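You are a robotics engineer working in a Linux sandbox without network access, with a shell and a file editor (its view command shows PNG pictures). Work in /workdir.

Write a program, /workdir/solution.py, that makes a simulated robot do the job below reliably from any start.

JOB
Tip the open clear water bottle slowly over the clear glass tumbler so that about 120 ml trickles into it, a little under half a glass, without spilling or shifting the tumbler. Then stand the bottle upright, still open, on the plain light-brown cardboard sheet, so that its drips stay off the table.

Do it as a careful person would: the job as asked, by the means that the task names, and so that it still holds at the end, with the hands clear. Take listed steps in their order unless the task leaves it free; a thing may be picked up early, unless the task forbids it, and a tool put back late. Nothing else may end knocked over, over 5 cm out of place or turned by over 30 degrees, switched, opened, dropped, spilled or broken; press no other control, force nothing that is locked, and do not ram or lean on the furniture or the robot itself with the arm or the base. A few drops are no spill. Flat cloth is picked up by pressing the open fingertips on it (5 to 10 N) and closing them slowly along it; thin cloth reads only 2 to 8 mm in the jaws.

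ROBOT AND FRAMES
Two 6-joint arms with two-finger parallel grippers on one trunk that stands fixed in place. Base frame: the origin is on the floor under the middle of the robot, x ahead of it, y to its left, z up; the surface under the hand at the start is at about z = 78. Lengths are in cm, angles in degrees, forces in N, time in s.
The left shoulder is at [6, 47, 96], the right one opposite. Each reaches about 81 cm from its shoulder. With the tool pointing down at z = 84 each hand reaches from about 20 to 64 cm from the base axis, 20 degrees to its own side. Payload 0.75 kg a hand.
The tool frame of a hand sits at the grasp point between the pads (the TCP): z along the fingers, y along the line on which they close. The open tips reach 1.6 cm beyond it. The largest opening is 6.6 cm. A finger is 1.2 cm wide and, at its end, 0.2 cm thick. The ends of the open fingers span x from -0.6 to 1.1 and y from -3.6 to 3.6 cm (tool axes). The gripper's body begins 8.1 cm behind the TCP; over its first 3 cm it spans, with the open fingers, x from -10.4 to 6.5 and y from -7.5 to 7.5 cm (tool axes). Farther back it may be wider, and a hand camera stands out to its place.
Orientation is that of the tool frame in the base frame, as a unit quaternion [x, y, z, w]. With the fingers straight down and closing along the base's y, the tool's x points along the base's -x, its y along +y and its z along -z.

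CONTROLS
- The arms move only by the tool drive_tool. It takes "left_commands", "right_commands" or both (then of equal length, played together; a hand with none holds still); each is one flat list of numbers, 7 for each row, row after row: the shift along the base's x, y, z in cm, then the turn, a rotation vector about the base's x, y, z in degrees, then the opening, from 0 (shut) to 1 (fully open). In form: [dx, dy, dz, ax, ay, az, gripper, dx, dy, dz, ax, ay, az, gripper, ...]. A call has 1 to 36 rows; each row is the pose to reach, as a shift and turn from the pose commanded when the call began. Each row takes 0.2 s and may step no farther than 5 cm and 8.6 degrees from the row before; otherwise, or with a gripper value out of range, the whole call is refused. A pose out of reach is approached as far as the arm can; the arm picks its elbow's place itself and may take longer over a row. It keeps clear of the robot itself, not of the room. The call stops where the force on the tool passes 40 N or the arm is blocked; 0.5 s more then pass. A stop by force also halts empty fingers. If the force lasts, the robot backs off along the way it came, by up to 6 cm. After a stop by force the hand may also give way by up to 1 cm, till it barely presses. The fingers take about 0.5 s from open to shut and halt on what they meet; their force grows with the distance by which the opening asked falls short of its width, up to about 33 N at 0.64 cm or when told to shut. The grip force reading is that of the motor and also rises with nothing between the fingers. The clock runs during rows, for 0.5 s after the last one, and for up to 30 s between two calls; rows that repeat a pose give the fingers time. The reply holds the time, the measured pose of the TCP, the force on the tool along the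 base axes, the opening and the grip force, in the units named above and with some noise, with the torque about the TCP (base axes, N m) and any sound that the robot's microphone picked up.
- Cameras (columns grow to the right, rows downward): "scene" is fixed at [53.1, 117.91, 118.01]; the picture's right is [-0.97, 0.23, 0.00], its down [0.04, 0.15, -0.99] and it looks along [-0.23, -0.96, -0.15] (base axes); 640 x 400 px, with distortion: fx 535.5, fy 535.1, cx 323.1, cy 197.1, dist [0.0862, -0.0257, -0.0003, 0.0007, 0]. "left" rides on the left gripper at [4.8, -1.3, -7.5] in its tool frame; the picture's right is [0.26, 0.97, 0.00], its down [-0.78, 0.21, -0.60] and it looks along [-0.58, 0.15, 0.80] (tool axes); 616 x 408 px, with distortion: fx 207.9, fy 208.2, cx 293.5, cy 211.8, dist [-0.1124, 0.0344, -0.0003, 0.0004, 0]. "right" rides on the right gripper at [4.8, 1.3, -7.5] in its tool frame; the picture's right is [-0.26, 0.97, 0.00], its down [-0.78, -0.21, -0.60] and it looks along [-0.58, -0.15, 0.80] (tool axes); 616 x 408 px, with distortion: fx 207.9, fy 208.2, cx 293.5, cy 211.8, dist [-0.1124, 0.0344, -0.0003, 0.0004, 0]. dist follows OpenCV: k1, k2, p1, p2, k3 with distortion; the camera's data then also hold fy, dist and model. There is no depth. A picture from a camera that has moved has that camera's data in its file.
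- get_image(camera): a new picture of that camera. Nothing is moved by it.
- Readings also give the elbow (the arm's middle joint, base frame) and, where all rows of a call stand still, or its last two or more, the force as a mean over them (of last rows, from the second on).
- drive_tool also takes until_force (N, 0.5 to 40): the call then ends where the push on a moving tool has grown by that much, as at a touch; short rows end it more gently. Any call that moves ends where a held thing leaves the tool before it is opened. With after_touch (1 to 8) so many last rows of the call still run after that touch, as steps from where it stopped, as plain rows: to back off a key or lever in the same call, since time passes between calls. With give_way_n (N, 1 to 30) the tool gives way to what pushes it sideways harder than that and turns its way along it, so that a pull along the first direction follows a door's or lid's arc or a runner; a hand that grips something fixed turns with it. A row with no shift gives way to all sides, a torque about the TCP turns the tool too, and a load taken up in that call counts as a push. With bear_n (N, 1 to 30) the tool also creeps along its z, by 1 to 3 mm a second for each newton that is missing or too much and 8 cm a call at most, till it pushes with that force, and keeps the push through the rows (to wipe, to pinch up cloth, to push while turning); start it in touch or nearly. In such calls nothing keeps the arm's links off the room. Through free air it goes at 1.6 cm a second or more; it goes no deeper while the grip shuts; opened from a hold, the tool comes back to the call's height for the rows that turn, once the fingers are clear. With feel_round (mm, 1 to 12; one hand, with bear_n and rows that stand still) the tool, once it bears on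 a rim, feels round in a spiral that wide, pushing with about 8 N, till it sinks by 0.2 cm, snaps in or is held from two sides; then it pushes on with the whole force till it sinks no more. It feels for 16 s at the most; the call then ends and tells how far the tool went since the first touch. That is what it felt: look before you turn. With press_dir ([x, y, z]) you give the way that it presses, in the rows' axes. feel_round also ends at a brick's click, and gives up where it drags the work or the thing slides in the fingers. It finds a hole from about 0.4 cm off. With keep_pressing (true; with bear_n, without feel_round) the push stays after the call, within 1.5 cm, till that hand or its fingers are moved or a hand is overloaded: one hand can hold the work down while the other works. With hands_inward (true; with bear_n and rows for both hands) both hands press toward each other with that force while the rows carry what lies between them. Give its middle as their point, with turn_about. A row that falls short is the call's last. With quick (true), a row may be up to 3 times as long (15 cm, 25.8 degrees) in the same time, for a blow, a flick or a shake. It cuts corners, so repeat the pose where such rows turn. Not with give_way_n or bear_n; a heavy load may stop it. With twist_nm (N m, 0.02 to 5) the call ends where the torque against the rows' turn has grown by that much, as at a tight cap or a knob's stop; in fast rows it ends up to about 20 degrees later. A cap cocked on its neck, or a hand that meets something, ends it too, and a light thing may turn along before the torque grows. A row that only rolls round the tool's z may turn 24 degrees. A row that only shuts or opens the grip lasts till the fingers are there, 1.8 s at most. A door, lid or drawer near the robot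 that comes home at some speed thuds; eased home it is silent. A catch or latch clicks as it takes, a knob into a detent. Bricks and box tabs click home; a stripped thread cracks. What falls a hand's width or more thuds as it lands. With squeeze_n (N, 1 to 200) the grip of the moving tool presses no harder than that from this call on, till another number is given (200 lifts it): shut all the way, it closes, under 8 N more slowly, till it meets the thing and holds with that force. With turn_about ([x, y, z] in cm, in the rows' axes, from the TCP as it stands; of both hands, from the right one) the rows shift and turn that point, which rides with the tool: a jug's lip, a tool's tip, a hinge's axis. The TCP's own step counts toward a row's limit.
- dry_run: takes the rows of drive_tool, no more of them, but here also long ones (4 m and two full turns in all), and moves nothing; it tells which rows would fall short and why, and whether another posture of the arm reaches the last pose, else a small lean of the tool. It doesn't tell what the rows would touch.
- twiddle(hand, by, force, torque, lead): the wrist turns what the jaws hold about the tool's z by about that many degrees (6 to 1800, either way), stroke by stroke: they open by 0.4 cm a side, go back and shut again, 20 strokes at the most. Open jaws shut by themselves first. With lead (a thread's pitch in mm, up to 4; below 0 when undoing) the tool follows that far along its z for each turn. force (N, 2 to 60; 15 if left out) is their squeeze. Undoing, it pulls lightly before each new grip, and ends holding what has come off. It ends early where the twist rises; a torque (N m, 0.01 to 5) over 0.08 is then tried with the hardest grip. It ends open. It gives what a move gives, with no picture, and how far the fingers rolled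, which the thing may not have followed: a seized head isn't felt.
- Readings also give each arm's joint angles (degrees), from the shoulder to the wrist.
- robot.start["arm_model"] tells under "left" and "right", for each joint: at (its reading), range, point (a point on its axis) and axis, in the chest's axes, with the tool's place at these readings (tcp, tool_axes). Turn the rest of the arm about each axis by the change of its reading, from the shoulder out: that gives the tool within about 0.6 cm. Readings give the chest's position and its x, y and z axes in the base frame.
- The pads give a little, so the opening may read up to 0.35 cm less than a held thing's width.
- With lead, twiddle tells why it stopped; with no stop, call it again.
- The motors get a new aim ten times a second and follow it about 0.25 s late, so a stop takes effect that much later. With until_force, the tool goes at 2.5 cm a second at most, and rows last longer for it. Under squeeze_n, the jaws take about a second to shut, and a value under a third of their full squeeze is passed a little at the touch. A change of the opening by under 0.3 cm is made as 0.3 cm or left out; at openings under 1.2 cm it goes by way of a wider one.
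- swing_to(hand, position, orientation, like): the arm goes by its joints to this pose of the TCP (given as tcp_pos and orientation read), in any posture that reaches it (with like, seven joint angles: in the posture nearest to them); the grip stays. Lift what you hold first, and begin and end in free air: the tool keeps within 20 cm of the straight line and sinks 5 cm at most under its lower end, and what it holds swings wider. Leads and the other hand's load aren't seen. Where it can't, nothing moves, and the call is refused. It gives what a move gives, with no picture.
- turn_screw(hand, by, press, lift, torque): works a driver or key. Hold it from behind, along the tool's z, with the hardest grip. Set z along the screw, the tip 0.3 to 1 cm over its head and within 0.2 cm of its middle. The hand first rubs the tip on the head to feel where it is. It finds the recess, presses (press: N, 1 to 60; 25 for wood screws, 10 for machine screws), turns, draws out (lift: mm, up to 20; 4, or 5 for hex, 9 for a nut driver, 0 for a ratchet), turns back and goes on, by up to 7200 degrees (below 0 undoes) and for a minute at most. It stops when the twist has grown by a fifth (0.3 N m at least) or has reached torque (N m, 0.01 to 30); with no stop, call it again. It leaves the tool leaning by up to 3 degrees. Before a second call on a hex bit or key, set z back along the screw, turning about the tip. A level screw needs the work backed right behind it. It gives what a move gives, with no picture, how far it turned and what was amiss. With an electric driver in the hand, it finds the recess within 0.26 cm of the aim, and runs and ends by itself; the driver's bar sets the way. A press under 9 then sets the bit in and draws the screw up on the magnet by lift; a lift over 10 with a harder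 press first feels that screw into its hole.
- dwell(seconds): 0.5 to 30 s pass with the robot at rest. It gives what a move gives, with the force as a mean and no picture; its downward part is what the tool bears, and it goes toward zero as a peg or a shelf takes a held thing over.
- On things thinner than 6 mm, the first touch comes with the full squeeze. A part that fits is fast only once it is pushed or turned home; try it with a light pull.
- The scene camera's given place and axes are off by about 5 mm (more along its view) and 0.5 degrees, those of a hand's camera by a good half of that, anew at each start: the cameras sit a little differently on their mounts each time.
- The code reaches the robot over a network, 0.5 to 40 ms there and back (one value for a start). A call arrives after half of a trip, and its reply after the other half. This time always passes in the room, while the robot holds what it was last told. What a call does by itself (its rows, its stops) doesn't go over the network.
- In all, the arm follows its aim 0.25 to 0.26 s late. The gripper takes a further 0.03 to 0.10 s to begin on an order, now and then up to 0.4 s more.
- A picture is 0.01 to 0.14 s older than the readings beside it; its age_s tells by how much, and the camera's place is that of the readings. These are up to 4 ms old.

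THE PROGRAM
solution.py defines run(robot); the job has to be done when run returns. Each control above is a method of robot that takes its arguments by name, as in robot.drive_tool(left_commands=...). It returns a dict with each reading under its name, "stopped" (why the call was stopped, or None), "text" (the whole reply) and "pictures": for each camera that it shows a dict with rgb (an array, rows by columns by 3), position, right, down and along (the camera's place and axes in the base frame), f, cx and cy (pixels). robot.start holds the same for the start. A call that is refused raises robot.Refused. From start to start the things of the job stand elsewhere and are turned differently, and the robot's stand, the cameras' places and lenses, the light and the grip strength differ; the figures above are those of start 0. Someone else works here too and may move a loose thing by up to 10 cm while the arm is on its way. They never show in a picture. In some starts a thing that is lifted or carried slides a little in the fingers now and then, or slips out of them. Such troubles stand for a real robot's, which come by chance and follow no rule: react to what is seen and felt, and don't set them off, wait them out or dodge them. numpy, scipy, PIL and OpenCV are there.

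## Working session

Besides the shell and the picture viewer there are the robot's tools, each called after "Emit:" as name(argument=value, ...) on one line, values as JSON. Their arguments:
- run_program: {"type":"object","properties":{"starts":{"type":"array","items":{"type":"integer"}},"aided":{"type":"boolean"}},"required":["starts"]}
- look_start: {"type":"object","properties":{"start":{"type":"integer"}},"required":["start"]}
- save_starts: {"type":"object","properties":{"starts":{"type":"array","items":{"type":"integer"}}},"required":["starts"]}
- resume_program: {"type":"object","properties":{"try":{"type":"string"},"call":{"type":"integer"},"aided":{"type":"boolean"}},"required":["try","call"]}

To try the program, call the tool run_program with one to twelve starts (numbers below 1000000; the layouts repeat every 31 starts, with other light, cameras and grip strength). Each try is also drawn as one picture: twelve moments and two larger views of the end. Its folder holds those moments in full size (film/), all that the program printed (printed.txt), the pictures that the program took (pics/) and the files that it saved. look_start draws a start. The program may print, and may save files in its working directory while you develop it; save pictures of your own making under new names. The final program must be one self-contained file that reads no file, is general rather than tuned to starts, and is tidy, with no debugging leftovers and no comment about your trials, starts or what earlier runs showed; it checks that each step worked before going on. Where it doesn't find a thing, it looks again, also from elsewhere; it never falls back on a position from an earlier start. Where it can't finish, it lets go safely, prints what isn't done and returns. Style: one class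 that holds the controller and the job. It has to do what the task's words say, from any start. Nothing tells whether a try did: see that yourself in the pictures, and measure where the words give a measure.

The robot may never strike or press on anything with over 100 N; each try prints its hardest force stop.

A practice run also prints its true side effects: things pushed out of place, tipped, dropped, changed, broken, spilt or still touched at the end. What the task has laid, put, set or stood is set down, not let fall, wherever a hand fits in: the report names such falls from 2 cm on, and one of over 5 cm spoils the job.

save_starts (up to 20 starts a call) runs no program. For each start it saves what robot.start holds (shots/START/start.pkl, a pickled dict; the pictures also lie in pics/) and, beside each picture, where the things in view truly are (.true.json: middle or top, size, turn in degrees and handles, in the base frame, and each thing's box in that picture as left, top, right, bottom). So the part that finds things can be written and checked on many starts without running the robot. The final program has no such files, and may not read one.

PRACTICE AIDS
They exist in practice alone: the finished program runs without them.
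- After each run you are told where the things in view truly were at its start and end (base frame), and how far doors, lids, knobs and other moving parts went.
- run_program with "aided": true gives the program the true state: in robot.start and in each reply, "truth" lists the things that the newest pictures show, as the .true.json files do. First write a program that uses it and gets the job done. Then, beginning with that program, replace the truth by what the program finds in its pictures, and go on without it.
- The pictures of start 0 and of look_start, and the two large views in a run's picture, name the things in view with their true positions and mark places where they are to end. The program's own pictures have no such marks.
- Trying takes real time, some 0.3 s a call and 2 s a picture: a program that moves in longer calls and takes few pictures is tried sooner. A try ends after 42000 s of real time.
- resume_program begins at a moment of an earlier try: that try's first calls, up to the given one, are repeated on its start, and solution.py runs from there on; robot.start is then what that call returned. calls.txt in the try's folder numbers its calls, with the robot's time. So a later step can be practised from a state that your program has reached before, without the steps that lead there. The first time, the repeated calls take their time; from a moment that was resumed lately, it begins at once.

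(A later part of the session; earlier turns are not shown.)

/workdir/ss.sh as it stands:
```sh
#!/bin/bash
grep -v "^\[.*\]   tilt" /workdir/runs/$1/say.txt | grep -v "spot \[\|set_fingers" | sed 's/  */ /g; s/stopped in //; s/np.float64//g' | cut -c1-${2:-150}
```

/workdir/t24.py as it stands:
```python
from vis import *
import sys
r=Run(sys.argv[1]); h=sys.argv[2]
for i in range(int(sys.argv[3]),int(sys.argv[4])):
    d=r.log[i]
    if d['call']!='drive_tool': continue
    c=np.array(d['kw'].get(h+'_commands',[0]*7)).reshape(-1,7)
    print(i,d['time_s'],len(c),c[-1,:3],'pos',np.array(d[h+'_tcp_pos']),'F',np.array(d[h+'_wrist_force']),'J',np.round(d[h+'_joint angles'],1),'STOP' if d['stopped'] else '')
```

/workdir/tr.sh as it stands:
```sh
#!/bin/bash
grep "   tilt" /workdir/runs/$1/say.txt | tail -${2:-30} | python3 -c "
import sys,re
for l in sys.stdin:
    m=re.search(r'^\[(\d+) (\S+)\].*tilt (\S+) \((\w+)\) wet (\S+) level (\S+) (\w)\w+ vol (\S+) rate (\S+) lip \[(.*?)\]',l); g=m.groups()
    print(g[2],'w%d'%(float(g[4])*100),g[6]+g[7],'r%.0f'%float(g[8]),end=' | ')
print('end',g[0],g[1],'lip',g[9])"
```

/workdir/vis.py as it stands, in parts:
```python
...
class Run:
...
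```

View /workdir/runs/018_start9/film.png

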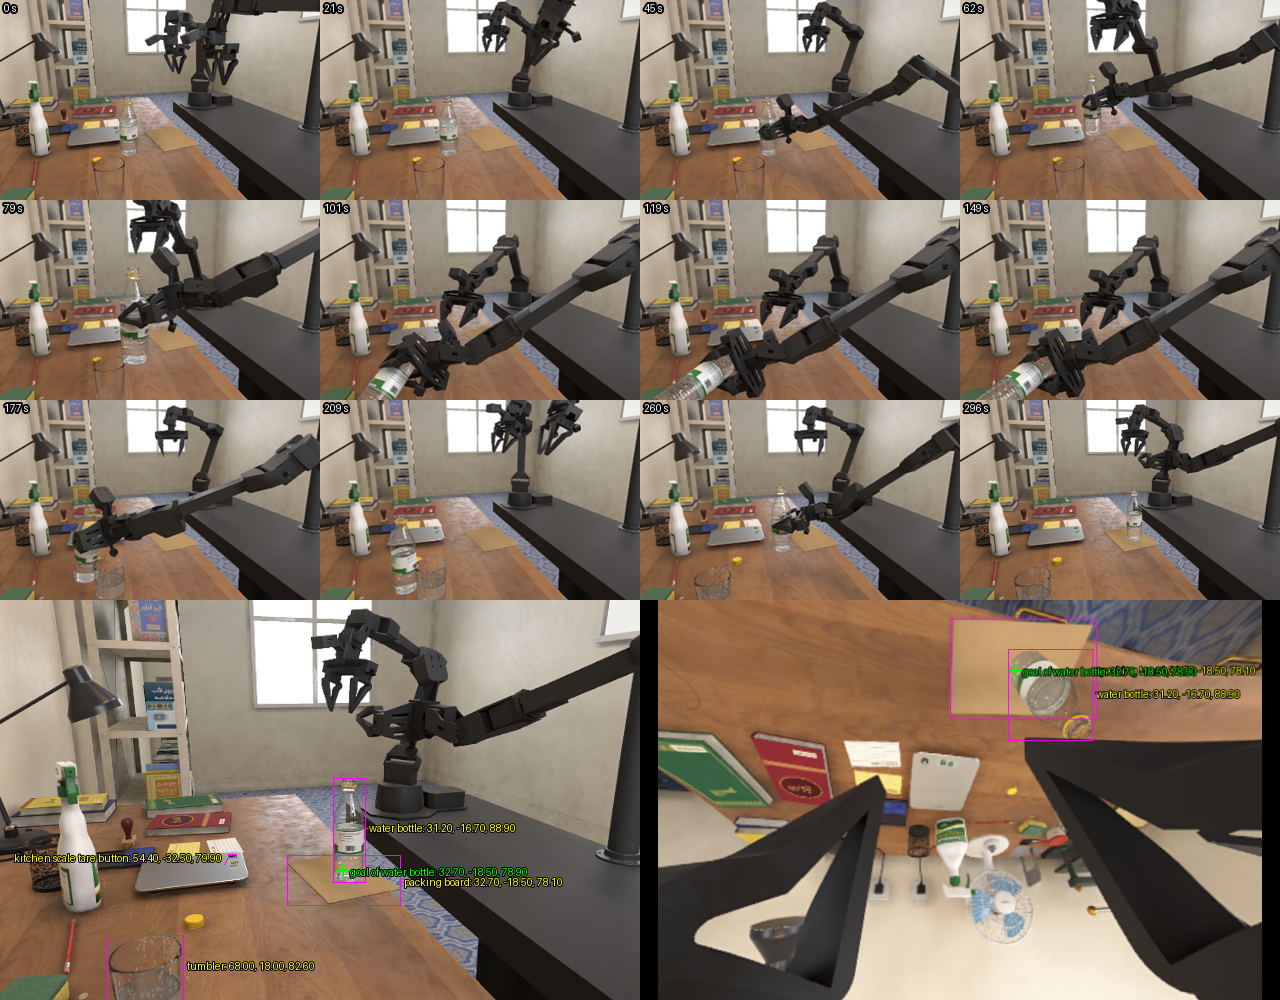

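```bash
cd /workdir && cat > t32.py <<'E'
from vis import *
import sys
for name in sys.argv[1:]:
    r=Run(name); last={}
    for i,d in enumerate(r.log):
        for n in ('tumbler','packing board','water bottle'):
            t=d.get('truth',{}).get(n)
            if t:
                c=np.array(t['centre'])
                if n in last and np.linalg.norm(c-last[n][0])>.25 and (n!='water bottle' or (d.get('grip') is None and not last[n][2])): print(name,n,last[n][1],'->',i,d['where'][1:5],last[n][0],c)
                last[n]=(c,i,d.get('grip') is not None)
E
python3 t32.py 018_start9 018_start2; ./ss.sh 018_start9 190 | grep "measure_grip" | sed 's/measure_grip -> //; s/left//' | head -32 ; python3 t24.py 018_start9 left 37 58;  python3 t24.py 018_start9 left 228 262 | cut -c1-150
```

```text
018_start9 water bottle 44 -> 45 ['send', 'lift', 'g', 'take_bottle'] [51.6 -9.  88.7] [50.7 -7.9 88.7]
018_start9 water bottle 54 -> 55 ['send', 'drive', 'move', 'move'] [49.4 -6.2 89.6] [49.7 -6.4 92.1]
018_start9 water bottle 55 -> 56 ['send', 'drive', 'move', 'move'] [49.7 -6.4 92.1] [49.7 -6.5 93.8]
018_start9 water bottle 61 -> 62 ['send', 'drive', 'move', 'move'] [50.1 -6.7 97.2] [ 50.3  -6.6 100.5]
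018_start9 water bottle 62 -> 63 ['send', 'drive', 'move', 'move'] [ 50.3  -6.6 100.5] [ 50.3  -5.4 100.9]
018_start9 water bottle 63 -> 64 ['send', 'drive', 'move', 'move'] [ 50.3  -5.4 100.9] [ 50.3  -5.  100.8]
018_start9 water bottle 64 -> 65 ['send', 'drive', 'move', 'move'] [ 50.3  -5.  100.8] [ 50.3  -4.7 100.8]
018_start9 water bottle 65 -> 66 ['send', 'drive', 'move', 'move'] [ 50.3  -4.7 100.8] [ 50.4  -0.1 101.4]
018_start9 water bottle 69 -> 70 ['send', 'drive', 'move', 'move'] [ 50.    4.5 101.6] [ 50.1   8.4 101. ]
018_start9 water bottle 73 -> 74 ['send', 'drive', 'move', 'move'] [ 50.   12.6 101.1] [ 49.8  15.6 100.9]
018_start9 water bottle 77 -> 78 ['send', 'drive', 'move', 'move'] [ 49.7  19.7 101.1] [ 49.8  23.  101. ]
018_start9 water bottle 81 -> 82 ['send', 'drive', 'move', 'move'] [ 53.8  22.6 102.2] [ 55.6  22.6 100.8]
018_start9 water bottle 88 -> 89 ['send', 'drive', 'move', 'move'] [ 64.8  21.6 100.9] [ 67.   21.5 101.1]
018_start9 water bottle 95 -> 96 ['send', 'drive', 'move', 'move'] [67.3 21.7 98. ] [67.1 21.5 94.4]
018_start9 water bottle 98 -> 99 ['send', 'drive', 'move', 'move'] [67.1 21.7 94.1] [67.1 22.  94.1]
018_start9 water bottle 99 -> 100 ['send', 'drive', 'move', 'move'] [67.1 22.  94.1] [67.4 22.2 94.2]
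018_start9 water bottle 100 -> 101 ['send', 'drive', 'move', 'move'] [67.4 22.2 94.2] [67.5 22.2 92.4]
018_start9 water bottle 101 -> 102 ['send', 'drive', 'move', 'move'] [67.5 22.2 92.4] [67.1 21.9 89.8]
018_start9 water bottle 105 -> 106 ['send', 'drive', 'move', 'move'] [67.2 21.4 89.4] [67.4 21.2 89.8]
018_start9 water bottle 218 -> 219 ['send', 'roll', 'trickle', 'g'] [67.8 21.3 89.8] [67.7 21.3 89.5]
018_start9 water bottle 222 -> 223 ['send', 'drive', 'move', 'move'] [67.5 21.4 89.6] [67.4 21.2 91.3]
018_start9 water bottle 223 -> 224 ['send', 'drive', 'move', 'move'] [67.4 21.2 91.3] [67.7 21.  94. ]
018_start9 water bottle 225 -> 226 ['send', 'drive', 'move', 'move'] [67.6 21.  94. ] [67.  20.9 94. ]
018_start9 water bottle 226 -> 227 ['send', 'drive', 'move', 'move'] [67.  20.9 94. ] [66.7 20.6 93.9]
018_start9 water bottle 233 -> 234 ['send', 'drive', 'move', 'move'] [66.8 20.4 94.3] [65.9 16.8 95.6]
018_start9 water bottle 237 -> 238 ['send', 'drive', 'move', 'move'] [65.  12.6 94.5] [64.5 10.7 93.8]
018_start9 tumbler 240 -> 241 ['send', 'drive', 'move', 'move'] [59.5 14.2 82.6] [59.3 14.4 82.6]
018_start9 water bottle 240 -> 241 ['send', 'drive', 'move', 'move'] [64.6 10.5 92. ] [64.4 10.7 91. ]
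018_start9 tumbler 241 -> 242 ['send', 'drive', 'set_down', 'g'] [59.3 14.4 82.6] [59.1 14.6 82.6]
018_start9 water bottle 241 -> 242 ['send', 'drive', 'set_down', 'g'] [64.4 10.7 91. ] [64.3 10.7 90.2]
018_start9 water bottle 242 -> 243 ['send', 'drive', 'set_down', 'g'] [64.3 10.7 90.2] [64.5 10.7 89.4]
018_start9 water bottle 243 -> 244 ['send', 'drive', 'set_down', 'g'] [64.5 10.7 89.4] [64.6 10.7 88.9]
018_start9 water bottle 247 -> 248 ['send', 'set_fingers', 'g', 'let_go'] [64.6 10.6 88.9] [66.1  9.2 88.7]
018_start9 tumbler 278 -> 279 ['send', 'drive', 'close_in', 'g'] [59.1 14.7 82.6] [61.8 15.2 82.6]
018_start9 tumbler 280 -> 281 ['send', 'drive', 'close_in', 'g'] [61.8 15.2 82.6] [64.3 16.6 82.6]
018_start9 water bottle 280 -> 281 ['send', 'drive', 'close_in', 'g'] [66.   9.5 88.7] [66.5  9.7 88.6]
018_start9 tumbler 282 -> 283 ['send', 'drive', 'close_in', 'g'] [64.3 16.6 82.6] [65.8 17.  82.6]
018_start9 tumbler 284 -> 285 ['send', 'drive', 'close_in', 'g'] [65.8 17.  82.6] [67.  17.5 82.6]
018_start9 tumbler 286 -> 287 ['send', 'drive', 'close_in', 'g'] [67.  17.5 82.6] [68.  17.9 82.6]
018_start9 water bottle 288 -> 289 ['send', 'set_fingers', 'g', 'take_bottle'] [66.5  9.7 88.6] [66.5 10.  88.7]
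018_start9 water bottle 293 -> 294 ['send', 'take_up_slack', 'lift', 'g'] [66.5 10.  88.7] [66.5 10.3 88.7]
018_start9 water bottle 294 -> 295 ['send', 'take_up_slack', 'lift', 'g'] [66.5 10.3 88.7] [66.5 10.4 89.4]
018_start9 water bottle 295 -> 296 ['send', 'lift', 'g', 'take_bottle'] [66.5 10.4 89.4] [65.4 10.1 89.9]
018_start9 water bottle 311 -> 312 ['send', 'drive', 'move', 'move'] [56.7  7.8 92.2] [56.7  8.  90.6]
018_start9 water bottle 314 -> 315 ['send', 'drive', 'move', 'move'] [56.7  8.2 90.2] [56.8  8.  92.4]
018_start9 water bottle 315 -> 316 ['send', 'drive', 'move', 'move'] [56.8  8.  92.4] [56.9  7.8 93.6]
018_start9 water bottle 320 -> 321 ['send', 'drive', 'move', 'move'] [54.2  4.8 94.2] [51.5  2.8 93.9]
018_start9 water bottle 324 -> 325 ['send', 'drive', 'move', 'move'] [48.2 -0.3 93.8] [46.5 -2.1 93.8]
018_start9 water bottle 328 -> 329 ['send', 'drive', 'move', 'move'] [43.  -5.2 93.6] [41.3 -6.7 93.6]
018_start9 water bottle 332 -> 333 ['send', 'drive', 'move', 'move'] [38.3 -9.6 94.5] [ 36.4 -11.8  95.1]
018_start9 water bottle 336 -> 337 ['send', 'drive', 'move', 'move'] [ 33.4 -14.7  94.2] [ 31.3 -16.8  93.7]
018_start9 water bottle 341 -> 342 ['send', 'drive', 'move', 'move'] [ 31.1 -16.9  91.3] [ 31.2 -17.   90.8]
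018_start9 water bottle 342 -> 343 ['send', 'drive', 'set_down', 'g'] [ 31.2 -17.   90.8] [ 31.2 -16.9  90.4]
018_start9 water bottle 343 -> 344 ['send', 'drive', 'set_down', 'g'] [ 31.2 -16.9  90.4] [ 31.2 -16.8  89.7]
018_start9 water bottle 344 -> 345 ['send', 'drive', 'set_down', 'g'] [ 31.2 -16.8  89.7] [ 31.3 -16.8  89.2]
018_start9 water bottle 345 -> 346 ['send', 'drive', 'set_down', 'g'] [ 31.3 -16.8  89.2] [ 31.5 -16.8  88.9]
018_start2 water bottle 27 -> 28 ['send', 'drive', 'close_in', 'g'] [52.8  9.  88.6] [52.9  9.3 88.6]
018_start2 water bottle 36 -> 37 ['send', 'lift', 'g', 'take_bottle'] [53.   9.  88.7] [52.3  7.7 88.7]
018_start2 water bottle 49 -> 50 ['send', 'drive', 'move', 'move'] [49.5  2.2 88.7] [49.7  2.6 89.3]
018_start2 water bottle 52 -> 53 ['send', 'drive', 'move', 'move'] [49.9  2.8 92. ] [49.7  2.9 93.2]
018_start2 water bottle 58 -> 59 ['send', 'drive', 'move', 'move'] [49.7  3.2 93.5] [49.5  3.1 94.2]
018_start2 water bottle 59 -> 60 ['send', 'drive', 'move', 'move'] [49.5  3.1 94.2] [50.   3.  95.4]
018_start2 water bottle 60 -> 61 ['send', 'drive', 'move', 'move'] [50.   3.  95.4] [50.1  3.  93.4]
018_start2 water bottle 68 -> 69 ['send', 'drive', 'move', 'move'] [49.7  3.2 93.2] [49.6  3.5 93.2]
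018_start2 water bottle 69 -> 70 ['send', 'drive', 'move', 'move'] [49.6  3.5 93.2] [49.6  3.2 92.9]
018_start2 water bottle 70 -> 71 ['send', 'drive', 'move', 'move'] [49.6  3.2 92.9] [49.2  3.1 91.9]
018_start2 water bottle 71 -> 72 ['send', 'drive', 'move', 'move'] [49.2  3.1 91.9] [48.8  2.7 90.3]
018_start2 water bottle 75 -> 76 ['send', 'drive', 'move', 'move'] [50.2  4.7 90.3] [50.4  5.  90.7]
018_start2 water bottle 174 -> 175 ['send', 'roll', 'trickle', 'g'] [50.5  5.1 90.1] [50.5  5.1 90.4]
018_start2 water bottle 180 -> 181 ['send', 'drive', 'move', 'move'] [50.6  5.3 90.7] [50.4  4.5 90. ]
018_start2 water bottle 188 -> 189 ['send', 'drive', 'move', 'move'] [51.1  5.7 93.2] [51.   5.7 92.9]
018_start2 water bottle 189 -> 190 ['send', 'drive', 'move', 'move'] [51.   5.7 92.9] [50.8  5.7 91.9]
018_start2 water bottle 194 -> 195 ['send', 'drive', 'move', 'move'] [50.6  5.8 91.7] [50.5  5.7 91.3]
018_start2 water bottle 246 -> 247 ['send', 'roll', 'trickle', 'g'] [49.2  4.6 87.7] [49.2  4.7 88. ]
018_start2 water bottle 250 -> 251 ['send', 'drive', 'move', 'move'] [49.3  4.6 88.2] [49.4  4.9 90.7]
018_start2 water bottle 251 -> 252 ['send', 'drive', 'move', 'move'] [49.4  4.9 90.7] [49.4  4.8 92.2]
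018_start2 water bottle 252 -> 253 ['send', 'drive', 'move', 'move'] [49.4  4.8 92.2] [49.5  4.5 92.5]
018_start2 water bottle 253 -> 254 ['send', 'drive', 'move', 'move'] [49.5  4.5 92.5] [49.5  4.7 93.3]
018_start2 water bottle 257 -> 258 ['send', 'drive', 'move', 'move'] [49.5  4.8 92.9] [49.5  4.8 92.2]
018_start2 water bottle 258 -> 259 ['send', 'drive', 'move', 'move'] [49.5  4.8 92.2] [49.4  4.7 89.5]
018_start2 water bottle 261 -> 262 ['send', 'drive', 'set_down', 'g'] [49.6  4.9 89.6] [49.6  5.  89.1]
018_start2 water bottle 263 -> 264 ['send', 'drive', 'set_down', 'g'] [49.7  5.  89. ] [49.5  5.2 88.8]
018_start2 water bottle 267 -> 268 ['send', 'set_fingers', 'g', 'let_go'] [49.4  5.  88.8] [48.8  4.7 88.7]
018_start2 water bottle 273 -> 274 ['send', 'drive', 'move', 'move'] [48.8  4.4 88.7] [48.6  4.1 88.7]
018_start2 water bottle 274 -> 275 ['send', 'drive', 'move', 'move'] [48.6  4.1 88.7] [48.5  4.4 88.7]
018_start2 water bottle 276 -> 277 ['send', 'drive', 'move', 'move'] [48.5  4.4 88.6] [48.3  4.1 88.7]
018_start2 water bottle 277 -> 278 ['send', 'drive', 'move', 'move'] [48.3  4.1 88.7] [47.9  4.  88.7]
018_start2 water bottle 278 -> 279 ['send', 'drive', 'move', 'move'] [47.9  4.  88.7] [47.7  3.8 88.6]
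018_start2 water bottle 308 -> 309 ['send', 'drive', 'close_in', 'g'] [47.7  3.8 88.6] [47.7  4.1 88.7]
018_start2 water bottle 310 -> 311 ['send', 'drive', 'close_in', 'g'] [47.7  4.1 88.7] [47.7  4.5 88.6]
018_start2 water bottle 317 -> 318 ['send', 'take_up_slack', 'lift', 'g'] [47.9  4.4 88.7] [47.8  4.4 89. ]
018_start2 water bottle 318 -> 319 ['send', 'lift', 'g', 'take_bottle'] [47.8  4.4 89. ] [47.8  3.1 89.6]
018_start2 water bottle 326 -> 327 ['send', 'drive', 'move', 'move'] [48.4  3.2 92.5] [49.   3.3 92.7]
018_start2 water bottle 327 -> 328 ['send', 'drive', 'move', 'move'] [49.   3.3 92.7] [49.5  3.4 92.8]
018_start2 water bottle 328 -> 329 ['send', 'drive', 'move', 'move'] [49.5  3.4 92.8] [50.   3.6 94.4]
018_start2 water bottle 329 -> 330 ['send', 'drive', 'move', 'move'] [50.   3.6 94.4] [50.1  3.6 94.7]
018_start2 water bottle 330 -> 331 ['send', 'drive', 'move', 'move'] [50.1  3.6 94.7] [50.1  3.6 93.6]
018_start2 water bottle 338 -> 339 ['send', 'drive', 'move', 'move'] [49.9  4.  93.3] [49.7  4.1 93.1]
018_start2 water bottle 339 -> 340 ['send', 'drive', 'move', 'move'] [49.7  4.1 93.1] [49.8  3.9 92.8]
018_start2 water bottle 340 -> 341 ['send', 'drive', 'move', 'move'] [49.8  3.9 92.8] [49.4  4.2 92. ]
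018_start2 water bottle 341 -> 342 ['send', 'drive', 'move', 'move'] [49.4  4.2 92. ] [49.4  3.8 90.4]
018_start2 water bottle 345 -> 346 ['send', 'drive', 'move', 'move'] [50.   4.4 90.8] [50.1  4.8 91.2]
018_start2 water bottle 401 -> 402 ['send', 'drive', 'move', 'move'] [50.2  4.9 90.7] [50.3  5.  92.6]
018_start2 water bottle 402 -> 403 ['send', 'drive', 'move', 'move'] [50.3  5.  92.6] [50.7  4.8 93. ]
018_start2 water bottle 403 -> 404 ['send', 'drive', 'move', 'move'] [50.7  4.8 93. ] [50.9  4.5 93.3]
018_start2 water bottle 404 -> 405 ['send', 'drive', 'move', 'move'] [50.9  4.5 93.3] [50.8  4.7 93.7]
018_start2 water bottle 417 -> 418 ['send', 'drive', 'move', 'move'] [49.6  0.8 94. ] [48.7 -1.2 94. ]
018_start2 water bottle 421 -> 422 ['send', 'drive', 'move', 'move'] [47.2 -5.  94.2] [46.5 -7.1 94. ]
018_start2 water bottle 425 -> 426 ['send', 'drive', 'move', 'move'] [ 45.2 -11.1  94.2] [ 44.3 -13.   93.9]
018_start2 water bottle 429 -> 430 ['send', 'drive', 'move', 'move'] [ 42.8 -17.   94. ] [ 42.  -18.9  93.8]
018_start2 water bottle 433 -> 434 ['send', 'drive', 'move', 'move'] [ 40.9 -22.7  93.8] [ 40.  -25.1  93.7]
018_start2 water bottle 446 -> 447 ['send', 'drive', 'move', 'move'] [ 40.  -25.1  92.7] [ 39.9 -24.9  90.4]
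018_start2 water bottle 447 -> 448 ['send', 'drive', 'set_down', 'g'] [ 39.9 -24.9  90.4] [ 39.9 -24.9  89.9]
018_start2 water bottle 448 -> 449 ['send', 'drive', 'set_down', 'g'] [ 39.9 -24.9  89.9] [ 39.9 -24.9  89.4]
018_start2 water bottle 449 -> 450 ['send', 'drive', 'set_down', 'g'] [ 39.9 -24.9  89.4] [ 40.1 -24.9  88.9]
018_start2 water bottle 457 -> 458 ['send', 'drive', 'move', 'move'] [ 40.1 -24.9  88.9] [ 39.8 -24.8  88.9]
018_start2 water bottle 458 -> 459 ['send', 'drive', 'move', 'move'] [ 39.8 -24.8  88.9] [ 39.3 -24.9  88.9]
018_start2 water bottle 459 -> 460 ['send', 'drive', 'move', 'move'] [ 39.3 -24.9  88.9] [ 39.  -24.8  88.9]
018_start2 water bottle 460 -> 461 ['send', 'drive', 'move', 'move'] [ 39.  -24.8  88.9] [ 38.7 -25.   88.9]
[39 41.2] True  gap 5.47 grip [ 0. 0.1 -0.5] [ 0. -0. -0.] mid [52.7 -8.6 88.6] tilt 0.8 q 0.39 TRUE [51.7, -9.2, 88.7] 0
[46 47.1] True  gap 5.47 grip [ 0. 0.1 -0.5] [ 0. -5. -0.] mid [51.7 -7.3 88.6] tilt 0.9 q 0.45 TRUE [50.7, -7.9, 88.7] 0
[48 48.4] True  gap 5.47 grip [ 0. 0.1 -0.5] [ 0. -5. -0.] mid [50.7 -6.1 88.7] tilt 0.9 q 0.47 TRUE [49.7, -6.7, 88.7] 0
[50 49.4] True  gap 5.47 grip [ 0. 0.2 -0.5] [ 0. -6. -0.] mid [50.5 -5.8 88.6] tilt 0.9 q 0.47 TRUE [49.5, -6.4, 88.7] 0
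[53 52.7] True  gap 5.47 grip [ 1.9 0. -0.2] [ 0. -6. -1.] mid [50.4 -5.8 88.6] tilt 0.9 q 0.38 TRUE [49.5, -6.3, 88.7] 0
[57 56.3] True  gap 5.45 grip [ 1.9 0. -0.2] [ 0. -7. -1.] mid [50.6 -5.9 93.7] tilt 1.4 q 0.39 TRUE [49.7, -6.5, 93.8] 1
[67 67.8] True  gap 5.45 grip [ 1.9 0.1 -0.1] [ 0. -7. -0.] mid [ 51.2 0.5 101.3] tilt 1.1 q 0.41 TRUE [50.4, -0.1, 101.4] 0
[71 71.2] True  gap 5.45 grip [ 1.9 0.1 -0.2] [ 0. -7. -0.] mid [ 50.8 9. 100.9] tilt 0.9 q 0.40 TRUE [50.1, 8.4, 101.0] 0
[75 74.5] True  gap 5.45 grip [ 1.9 0.2 -0.2] [-0. -7. 0.] mid [ 50.5 16.3 100.9] tilt 0.9 q 0.39 TRUE [49.8, 15.6, 100.9] 0
[79 77.6] True  gap 5.45 grip [ 1.9 0.2 -0.2] [-0. -7. 0.] mid [ 50.4 23.7 101. ] tilt 0.8 q 0.39 TRUE [49.8, 23.0, 101.0] 1
[83 80.3] True  gap 5.45 grip [ 1.9 0.2 -0.2] [-0. -7. 1.] mid [ 56.2 23.2 100.8] tilt 0.9 q 0.39 TRUE [55.6, 22.6, 100.8] 1
[86 81.9] True  gap 5.45 grip [ 1.9 0.2 -0.2] [-0. -7. 0.] mid [ 60.8 22.7 100.8] tilt 0.8 q 0.40 TRUE [60.3, 22.1, 100.8] 1
[90 84.9] True  gap 5.45 grip [ 1.9 0.2 -0.2] [-0. -7. 0.] mid [ 67.6 22.1 101.1] tilt 0.8 q 0.40 TRUE [67.0, 21.5, 101.1] 1
[103 100.6] True  gap 5.45 grip [ 2. 0.3 -0.2] [ 0. -8. -0.] mid [67.7 22.4 90. ] tilt 59.4 q 0.36 TRUE [67.1, 21.9, 89.8] 59
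[107 102.9] True  gap 5.45 grip [ 2. 0.3 -0.2] [ 0. -8. -0.] mid [68. 21.7 89.9] tilt 59.7 q 0.36 TRUE [67.4, 21.2, 89.8] 59
[228 162.1] True  gap 5.3 grip [ 2.3 0.2 -0.5] [ 0. -10. -1.] mid [67.1 21.3 93.8] tilt 2.4 q 0.24 TRUE [66.7, 20.6, 93.9] 3
[235 171.9] True  gap 5.3 grip [ 2.3 0.2 -0.5] [ 0. -10. -1.] mid [66.4 17.4 95.5] tilt 1.6 q 0.25 TRUE [65.9, 16.7, 95.6] 2
[239 175.1] False  gap 5.28 grip [ 2.3 0.2 -0.5] [ 0. -10. -1.] mid [65.1 11.2 93.8] tilt 0.8 q 0.25 TRUE [64.5, 10.7, 93.8] 10
[290 232.4] True  gap 5.35 grip [ 0. 0.2 -0.9] [-0. -0. 0.] mid [66.9 10.5 88.6] tilt 0.5 q 0.40 TRUE [66.5, 10.0, 88.7] 1
[297 238.6] True  gap 5.33 grip [ 0. 0.2 -0.9] [ 0. -2. -0.] mid [65.8 10.6 89.8] tilt 2.1 q 0.39 TRUE [65.4, 10.1, 89.9] 2
[299 239.9] True  gap 5.33 grip [ 0.1 0.2 -0.9] [ 0. -2. -0.] mid [64.3 10.1 90.1] tilt 2.1 q 0.39 TRUE [63.9, 9.5, 90.2] 2
[301 241.2] True  gap 5.33 grip [ 0. 0.2 -0.9] [ 0. -2. -0.] mid [62.8 9.7 90.7] tilt 2.1 q 0.38 TRUE [62.5, 9.1, 90.8] 2
[303 242.4] True  gap 5.33 grip [ 0. 0.2 -0.9] [ 0. -2. -0.] mid [61.4 9.4 91.1] tilt 1.9 q 0.38 TRUE [61.1, 8.8, 91.1] 2
[305 243.7] True  gap 5.33 grip [ 0.1 0.2 -0.9] [-0. -2. 0.] mid [59.9 8.9 91.5] tilt 2.3 q 0.37 TRUE [59.6, 8.3, 91.5] 1
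[307 245.0] True  gap 5.33 grip [ 0.1 0.2 -0.9] [-0. -2. 0.] mid [58.6 8.4 92. ] tilt 2.2 q 0.39 TRUE [58.3, 7.8, 92.0] 1
[309 246.3] True  gap 5.33 grip [ 0. 0.2 -0.9] [-0. -2. 0.] mid [57.2 8. 92.4] tilt 2.3 q 0.39 TRUE [56.9, 7.5, 92.5] 1
[313 249.9] True  gap 5.33 grip [ 0. 0.2 -0.9] [-0. -2. 0.] mid [57.1 8.6 90.6] tilt 0.5 q 0.39 TRUE [56.7, 8.0, 90.6] 1
[317 253.4] True  gap 5.33 grip [ 0. 0.2 -0.9] [-0. -2. 0.] mid [57.2 8.4 93.6] tilt 0.6 q 0.38 TRUE [56.9, 7.8, 93.6] 1
[322 258.4] True  gap 5.33 grip [ 0.1 0.2 -0.9] [-0. -2. 0.] mid [52. 3.4 93.8] tilt 0.5 q 0.37 TRUE [51.5, 2.8, 93.9] 1
[326 261.4] True  gap 5.33 grip [ 0. 0.2 -0.9] [-0. -2. 0.] mid [47. -1.7 93.7] tilt 0.6 q 0.39 TRUE [46.5, -2.1, 93.8] 1
[330 264.3] True  gap 5.33 grip [ 0. 0.2 -0.9] [-0. -2. 0.] mid [41.9 -6.4 93.5] tilt 0.6 q 0.40 TRUE [41.3, -6.7, 93.6] 1
[334 267.2] True  gap 5.33 grip [ 0. 0.2 -0.9] [-0. -2. 0.] mid [ 37.1 -11.5 95.1] tilt 1.7 q 0.38 TRUE [36.4, -11.8, 95.1] 2
38 41.2 4 [0. 0. 0.] pos [52.82 -9.08 87.42] F [-10.8  12.    7.6] J [ 50.1  56.    0.   66.3  -0.5 -19.7   1.2] 
40 42.2 2 [0. 0. 1.] pos [52.83 -9.08 87.42] F [-3.5  4.1  0.5] J [ 50.1  56.1   0.   66.2   0.  -19.6   0.8] 
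41 43.2 2 [0. 0. 1.] pos [52.79 -9.08 87.41] F [-0.7  0.6 -5.4] J [ 50.2  55.8   0.   66.1   0.  -18.4   0.7] 
42 44.1 2 [0. 0. 1.] pos [52.77 -9.02 87.4 ] F [ 4.8 -4.6 -9.1] J [ 50.2  55.4   0.   66.1   0.2 -17.    0.7] 
43 45.1 2 [0. 0. 1.] pos [52.75 -8.96 87.39] F [ 11.9 -12.7 -14.2] J [ 50.2  55.1   0.   66.1   0.4 -15.8   0.5] 
44 46.0 2 [0. 0. 1.] pos [52.7  -8.92 87.39] F [ 15.7 -21.5 -18.8] J [ 50.2  54.8   0.   66.1   0.2 -14.7   0.6] 
45 47.1 3 [-0.98  1.14  0.3 ] pos [51.77 -7.77 87.36] F [ 21.1 -25.4 -18.2] J [ 50.1  51.9   0.   71.7   0.3 -16.6   0.5] 
47 48.4 3 [-0.99  1.13  0.3 ] pos [50.81 -6.58 87.37] F [ 22.  -25.6 -21.4] J [ 50.1  49.2   0.   77.1   0.3 -19.1   0.4] 
49 49.4 3 [-1.04  1.08  0.3 ] pos [50.58 -6.31 87.35] F [-13.5  14.9   1.1] J [ 50.1  48.6   0.   78.3   0.3 -19.2   0.4] STOP
51 50.9 4 [0.05 0.02 2.01] pos [50.59 -6.34 87.33] F [ 1.2 -2.5 -9.1] J [ 50.   48.4   0.   77.8  -0.7 -17.3   1.4] 
52 52.7 4 [0.03 0.04 2.03] pos [50.71 -6.38 89.16] F [  6.   -9.  -10.6] J [ 50.1  46.6   0.   77.7   0.5 -16.    0.9] 
54 54.0 3 [ 0.07 -0.02  2.54] pos [50.63 -6.3  90.07] F [ -0.2   0.  -14.1] J [ 50.1  45.    0.   77.5   0.4 -12.7   0.9] 
55 55.2 3 [ 0.12 -0.08  2.51] pos [50.84 -6.56 92.57] F [  2.    0.1 -13.9] J [ 50.1  43.    0.   76.3   0.5 -10.    0.4] 
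56 56.3 3 [-0.02  0.12  1.68] pos [50.87 -6.6  94.33] F [  1.8  -4.6 -13.9] J [50.  41.6  0.  76.2 -1.5 -9.6  2.3] 
229 165.0 1 [0 0 0] pos [68.1  20.64 94.71] F [12.2 -7.8 -9.4] J [ 19.9  37.1   0.   82.3 -50.1 -13.5  46.7] 
230 167.9 1 [0 0 0] pos [68.1  20.66 94.78] F [10.5 -5.  -7.8] J [ 19.9  37.    0.   82.4 -50.1 -13.6  46.7] 
231 169.2 1 [0 0 0] pos [68.09 20.66 94.81] F [ 6.4 -4.6 -8.1] J [ 19.9  37.    0.   82.4 -50.2 -13.6  47.1] 
233 170.5 3 [ 0.16 -0.48 -0.33] pos [68.18 20.42 95.02] F [-3.8  3.7 -4.9] J [ 20.3  36.9   0.   81.1 -56.9 -11.7  52.5] 
234 171.9 4 [-0.89 -4.08 -0.12] pos [67.33 16.58 96.41] F [-14.3   6.7   2.4] J [ 22.5  37.5   0.   77.4 -75.5 -13.8  69.2] 
237 174.0 4 [-0.98 -4.18 -1.09] pos [66.41 12.29 95.45] F [-16.3   7.7   2. ] J [ 24.6  41.5   0.   71.7 -88.5 -18.8  80.7] 
238 175.1 3 [-0.53 -2.01 -0.64] pos [65.87 10.24 94.72] F [-17.8   7.8   1.4] J [ 25.7  43.7   0.   68.5 -93.4 -21.   84.5] 
240 176.9 3 [ 0.    0.01 -2.37] pos [66.01 10.1  92.92] F [ 1.2 -1.1  1.6] J [ 25.8  45.6   0.   69.  -85.3 -21.   76.1] 
241 178.1 3 [-0.13  0.17 -1.36] pos [65.78 10.28 91.94] F [ 2.4 -2.3  2.8] J [ 25.8  46.    0.   70.3 -81.2 -21.   71.8] 
242 179.0 2 [ 0.11 -0.   -0.51] pos [65.69 10.31 91.13] F [-4.5  4.2  3.2] J [ 25.8  46.6   0.   70.4 -81.7 -21.   72.1] 
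243 179.9 2 [ 0.2  -0.03 -0.49] pos [65.88 10.32 90.23] F [-8.   5.8  3.4] J [ 25.9  47.7   0.   70.1 -79.4 -20.4  70. ] 
244 180.9 2 [ 0.01 -0.04 -0.49] pos [65.95 10.27 89.75] F [-8.3  4.5  4.9] J [ 25.9  48.3   0.   70.1 -77.  -20.7  67.1] 
245 181.8 2 [-0.06  0.02 -0.5 ] pos [65.99 10.22 89.75] F [-4.8  1.7  5.8] J [ 25.9  48.5   0.   70.1 -75.2 -20.9  65.2] 
246 182.7 2 [-0.1   0.07 -0.51] pos [66.04 10.24 89.76] F [-4.5  1.3  6.5] J [ 25.9  48.6   0.   70.1 -74.2 -20.9  64.5] 
247 183.7 2 [-0.14  0.05 -0.51] pos [65.95 10.22 89.73] F [-0.4  0.2  7.4] J [ 25.8  48.6   0.   70.  -75.9 -21.4  66.2] 
248 185.6 4 [0. 0. 0.] pos [65.95 10.27 89.69] F [-1.4  1.8  1.3] J [ 25.7  48.6   0.   69.9 -77.  -21.4  67.3] 
249 186.6 2 [0. 0. 1.] pos [65.87 10.35 89.48] F [ 5.3 -1.9  0.6] J [ 25.7  48.6   0.   70.2 -76.7 -21.4  67.2] 
250 187.5 2 [0. 0. 1.] pos [65.71 10.44 89.13] F [ 9.1 -3.1 -6.2] J [ 25.6  48.6   0.   70.2 -79.7 -21.3  70.4] 
251 188.4 2 [0. 0. 1.] pos [65.53 10.55 88.91] F [ 5.5  0.4 -8.1] J [ 25.6  48.3   0.   70.2 -83.9 -21.1  74.9] 
252 189.4 2 [0. 0. 1.] pos [65.48 10.55 89.48] F [ 2.9  0.9 -9.2] J [ 25.6  47.6   0.   70.2 -86.9 -20.9  78.2] 
253 190.3 2 [0. 0. 1.] pos [65.55 10.49 90.38] F [ 2.1  1.1 -8.1] J [ 25.7  46.9   0.   69.6 -90.7 -20.9  82.3] 
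254 191.4 3 [-0.66  0.75  0.3 ] pos [65.15 10.89 91.51] F [19.3 -9.2 -8.5] J [ 25.5  44.7   0.   71.9 -88.4 -20.9  79.7] 
255 192.4 2 [-0.26  0.36 -0.83] pos [64.89 11.37 90.94] F [17.9 -7.5 -8. ] J [ 25.   44.5   0.   73.2 -87.6 -21.7  78.6] 
256 193.3 2 [-0.65  0.63  0.04] pos [64.19 12.01 90.79] F [16.9 -9.7 -8. ] J [ 24.8  42.9   0.   76.4 -83.9 -21.7  74.5] 
257 194.4 3 [-0.93  1.13  0.64] pos [63.23 12.95 91.52] F [16.5 -9.4 -8. ] J [ 24.2  40.    0.   80.5 -81.7 -22.4  71.8] 
258 195.8 4 [-2.39  2.89  1.04] pos [60.98 15.9  92.9 ] F [15.2 -6.8 -6.6] J [ 22.   33.3   0.   90.2 -76.4 -25.   64.7] 
259 196.9 3 [-1.33  1.4   0.18] pos [59.66 17.17 93.3 ] F [15.1 -8.  -5.2] J [ 21.4  30.1   0.   95.1 -73.6 -25.4  61.5] 
260 199.1 8 [ 0.    0.   19.78] pos [ 60.23  17.01 112.53] F [ 1.5 -1.5 -6. ] J [ 20.3  19.9   0.   91.9 -49.9 -37.6  47.2] 
```

```bash
cd /workdir && python3 t24.py 018_start2 left 463 472 | cut -c1-150; for s in 1 9 5 23 16; do ./tr.sh 018_start$s 34 | cut -c1-800; done; for s in 1 5 23 16; do ./ss.sh 018_start$s 130 | grep "STOP\|SHORT\|RAISED\|lift\|False"; done
```

```text
464 348.1 3 [ 2.62 -0.87  1.66] pos [ 31.8   -5.66 116.9 ] F [-0.7  1.3  3.5] J [65.7 40.8  0.  10.7 -5.2 94.9  0.5] 
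466 351.9 12 [-3.56 33.81 -1.75] pos [ 39.22  15.51 122.14] F [ -6.1   6.5 -18.8] J [ 48.3  34.6   0.    3.4 -13.9 125.7   5.6] STOP
467 352.6 9 [-11.57  18.46  -7.22] pos [ 38.98  15.73 122.68] F [ 7.1 -7.6 10.7] J [ 48.3  34.6   0.    1.8 -13.9 126.4   5.5] 
468 353.4 9 [-11.33  18.24  -7.76] pos [ 38.97  15.73 122.69] F [ 6.7 -6.7  8.9] J [ 48.3  34.6   0.    1.8 -13.9 126.4   5.5] 
469 354.1 9 [-11.32  18.24  -7.77] pos [ 38.96  15.73 122.7 ] F [ 5.7 -6.2  9.3] J [ 48.3  34.6   0.    1.7 -13.9 126.4   5.5] 
470 354.8 9 [-11.31  18.24  -7.78] pos [ 38.96  15.74 122.72] F [ 4.9 -6.4  9.3] J [ 48.3  34.6   0.    1.7 -13.9 126.4   5.5] 
471 357.2 1 [0 0 0] pos [ 38.94  15.75 122.74] F [ 4.3 -4.2  6. ] J [ 48.4  34.6   0.    1.6 -13.9 126.4   5.5] 
76.3 w0 F0 r0 | 76.9 w2 F0 r0 | 77.5 w10 F0 r0 | 77.8 w9 F0 r0 | 77.8 w12 F0 r0 | 78.2 w11 F0 r0 | 78.7 w15 F0 r0 | 78.8 w17 F0 r0 | 79.4 w18 F0 r0 | 79.4 w20 F0 r0 | 80.0 w20 F0 r0 | 80.0 w21 T29 r7 | 80.0 w23 F29 r11 | 80.7 w22 T35 r12 | 80.7 w23 T39 r10 | 80.7 w23 T44 r5 | 80.8 w24 T48 r6 | 81.2 w24 T41 r2 | 81.6 w24 T46 r1 | 82.2 w23 T54 r2 | 82.2 w22 T48 r2 | 83.0 w21 T65 r6 | 83.0 w22 T73 r8 | 83.2 w21 T75 r8 | 83.2 w22 T83 r9 | 83.2 w21 T83 r5 | 83.6 w21 T85 r4 | 84.2 w20 T94 r5 | 84.2 w21 T102 r6 | 84.2 w21 T104 r7 | 84.2 w21 T106 r6 | 84.2 w21 T106 r3 | 84.2 w21 T116 r4 | 84.3 w21 T118 r5 | end 181 113.7 lip 0.59 0.81 2.81
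78.3 w12 F0 r0 | 78.9 w8 F0 r0 | 78.9 w10 F0 r0 | 79.4 w12 F0 r0 | 79.6 w17 F0 r0 | 79.8 w18 F0 r0 | 79.8 w19 F0 r0 | 79.9 w18 F0 r0 | 80.8 w19 F0 r0 | 80.8 w20 T33 r8 | 81.1 w21 T29 r11 | 81.1 w21 T31 r11 | 81.1 w21 T37 r9 | 81.2 w21 T41 r3 | 81.2 w21 T41 r4 | 81.7 w22 T44 r3 | 81.8 w22 T44 r2 | 82.8 w21 T56 r4 | 83.0 w21 T58 r5 | 83.0 w21 T67 r6 | 83.3 w21 T73 r8 | 83.3 w21 T67 r4 | 83.5 w21 T75 r4 | 83.7 w21 T85 r4 | 84.1 w20 T86 r5 | 84.3 w20 T96 r8 | 84.3 w21 T98 r7 | 84.5 w21 T96 r4 | 85.0 w20 T104 r4 | 85.0 w20 T110 r4 | 85.0 w20 T110 r4 | 85.0 w20 T114 r5 | 85.0 w20 T116 r3 | 85.0 w20 T122 r4 | end 217 147.8 lip 0.38 0.92 2.65
77.3 w0 F0 r0 | 77.9 w4 F0 r0 | 78.2 w6 F0 r0 | 78.7 w8 F0 r0 | 78.7 w7 F0 r0 | 79.3 w10 F0 r0 | 79.5 w14 F0 r0 | 79.5 w16 F0 r0 | 80.1 w18 F0 r0 | 80.2 w19 F0 r0 | 80.8 w20 F0 r0 | 81.0 w21 T29 r7 | 81.0 w20 T29 r10 | 81.0 w21 T33 r11 | 81.0 w21 T33 r8 | 81.2 w23 T33 r1 | 81.4 w22 T35 r1 | 82.1 w21 T41 r2 | 82.5 w22 T50 r5 | 82.8 w22 T50 r6 | 83.1 w22 T58 r6 | 83.3 w22 T65 r7 | 83.5 w21 T71 r6 | 83.6 w21 T79 r8 | 83.8 w21 T81 r6 | 83.8 w21 T85 r5 | 84.6 w21 T88 r5 | 84.6 w20 T92 r4 | 84.8 w20 T96 r4 | 84.9 w20 T100 r4 | 85.6 w20 T104 r4 | 85.4 w19 T112 r5 | 85.4 w19 T114 r6 | 85.4 w19 T122 r6 | end 207 139.1 lip 0.59 0.87 2.71
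79.1 w8 F0 r0 | 79.1 w10 F0 r0 | 79.4 w10 F0 r0 | 79.4 w12 F0 r0 | 80.2 w13 F0 r0 | 80.2 w16 F0 r0 | 80.4 w16 F0 r0 | 80.7 w17 F0 r0 | 80.8 w18 F0 r0 | 81.4 w18 T24 r5 | 81.4 w20 T31 r9 | 81.6 w20 T29 r10 | 81.5 w20 T35 r9 | 81.5 w21 T39 r4 | 82.3 w21 T33 r2 | 82.6 w21 T44 r3 | 82.6 w21 T41 r2 | 83.2 w21 T48 r3 | 83.9 w21 T52 r5 | 84.1 w21 T58 r4 | 84.2 w21 T65 r7 | 84.4 w20 T69 r6 | 84.6 w20 T79 r8 | 85.0 w20 T79 r6 | 85.0 w19 T83 r5 | 85.0 w20 T83 r3 | 85.6 w19 T94 r4 | 85.9 w19 T98 r6 | 86.2 w19 T104 r6 | 86.2 w19 T102 r6 | 86.2 w19 T106 r3 | 86.2 w18 T108 r2 | 86.2 w19 T116 r3 | 86.2 w18 T124 r6 | end 205 136.4 lip 0.27 1.48 2.57
78.1 w0 F0 r0 | 78.1 w3 F0 r0 | 79.0 w6 F0 r0 | 79.0 w8 F0 r0 | 79.2 w9 F0 r0 | 79.6 w13 F0 r0 | 79.6 w15 F0 r0 | 80.0 w16 F0 r0 | 80.6 w19 F0 r0 | 80.9 w21 F0 r0 | 81.1 w22 T26 r6 | 81.5 w22 T28 r10 | 81.6 w23 T29 r10 | 81.6 w21 T37 r9 | 81.6 w23 T39 r4 | 81.6 w23 T43 r5 | 81.7 w24 T43 r4 | 82.4 w24 T44 r2 | 82.9 w23 T44 r2 | 83.5 w23 T54 r3 | 83.6 w23 T58 r5 | 84.4 w22 T63 r6 | 84.4 w22 T73 r8 | 84.4 w21 T73 r7 | 84.5 w21 T92 r10 | 84.5 w22 T86 r8 | 85.0 w21 T98 r8 | 85.0 w21 T92 r6 | 85.0 w21 T98 r2 | 85.4 w21 T104 r4 | 85.4 w21 T108 r4 | 85.4 w21 T108 r5 | 85.4 w20 T112 r4 | 85.4 w20 T120 r4 | end 206 138.7 lip 0.52 1.31 3.74
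[44 40.4] lift -> None left gap 5.27 grip [ 0. 0.1 -0.7] [ 0. -2. -0.] mid [48. -0.9 93.2] tilt 1.1
[47 44.6] glimpse ['tumbler'] -> False left
[58 57.3] lift -> None left gap 5.47 grip [-0.1 0.3 -0.4] [-0. -3. 1.] mid [56. 1.8 93.4] tilt 0.0
[63 64.1] SHORT {'right': (2.5)} ['move', 'go_over']
[45 47.6] STOP ['left'] row 3 (left hand): the force on the tool passed its limit at 40 N (the readings are from after the stop); 
[61 58.8] lift -> None left gap 5.41 grip [ 0.1 0.1 -0.7] [-0. -6. 1.] mid [53.9 -1. 92.9] tilt 0.0
[56 52.9] lift -> None left gap 5.02 grip [ 0.2 0.4 -0.9] [-0. -1. 1.] mid [49.4 5. 92.8] tilt 0.8
[59 57.1] glimpse ['tumbler'] -> False left
[238 173.0] STOP ['left'] row 4 (left hand): the force on the tool passed its limit at 40 N (the readings are from after the stop)
```

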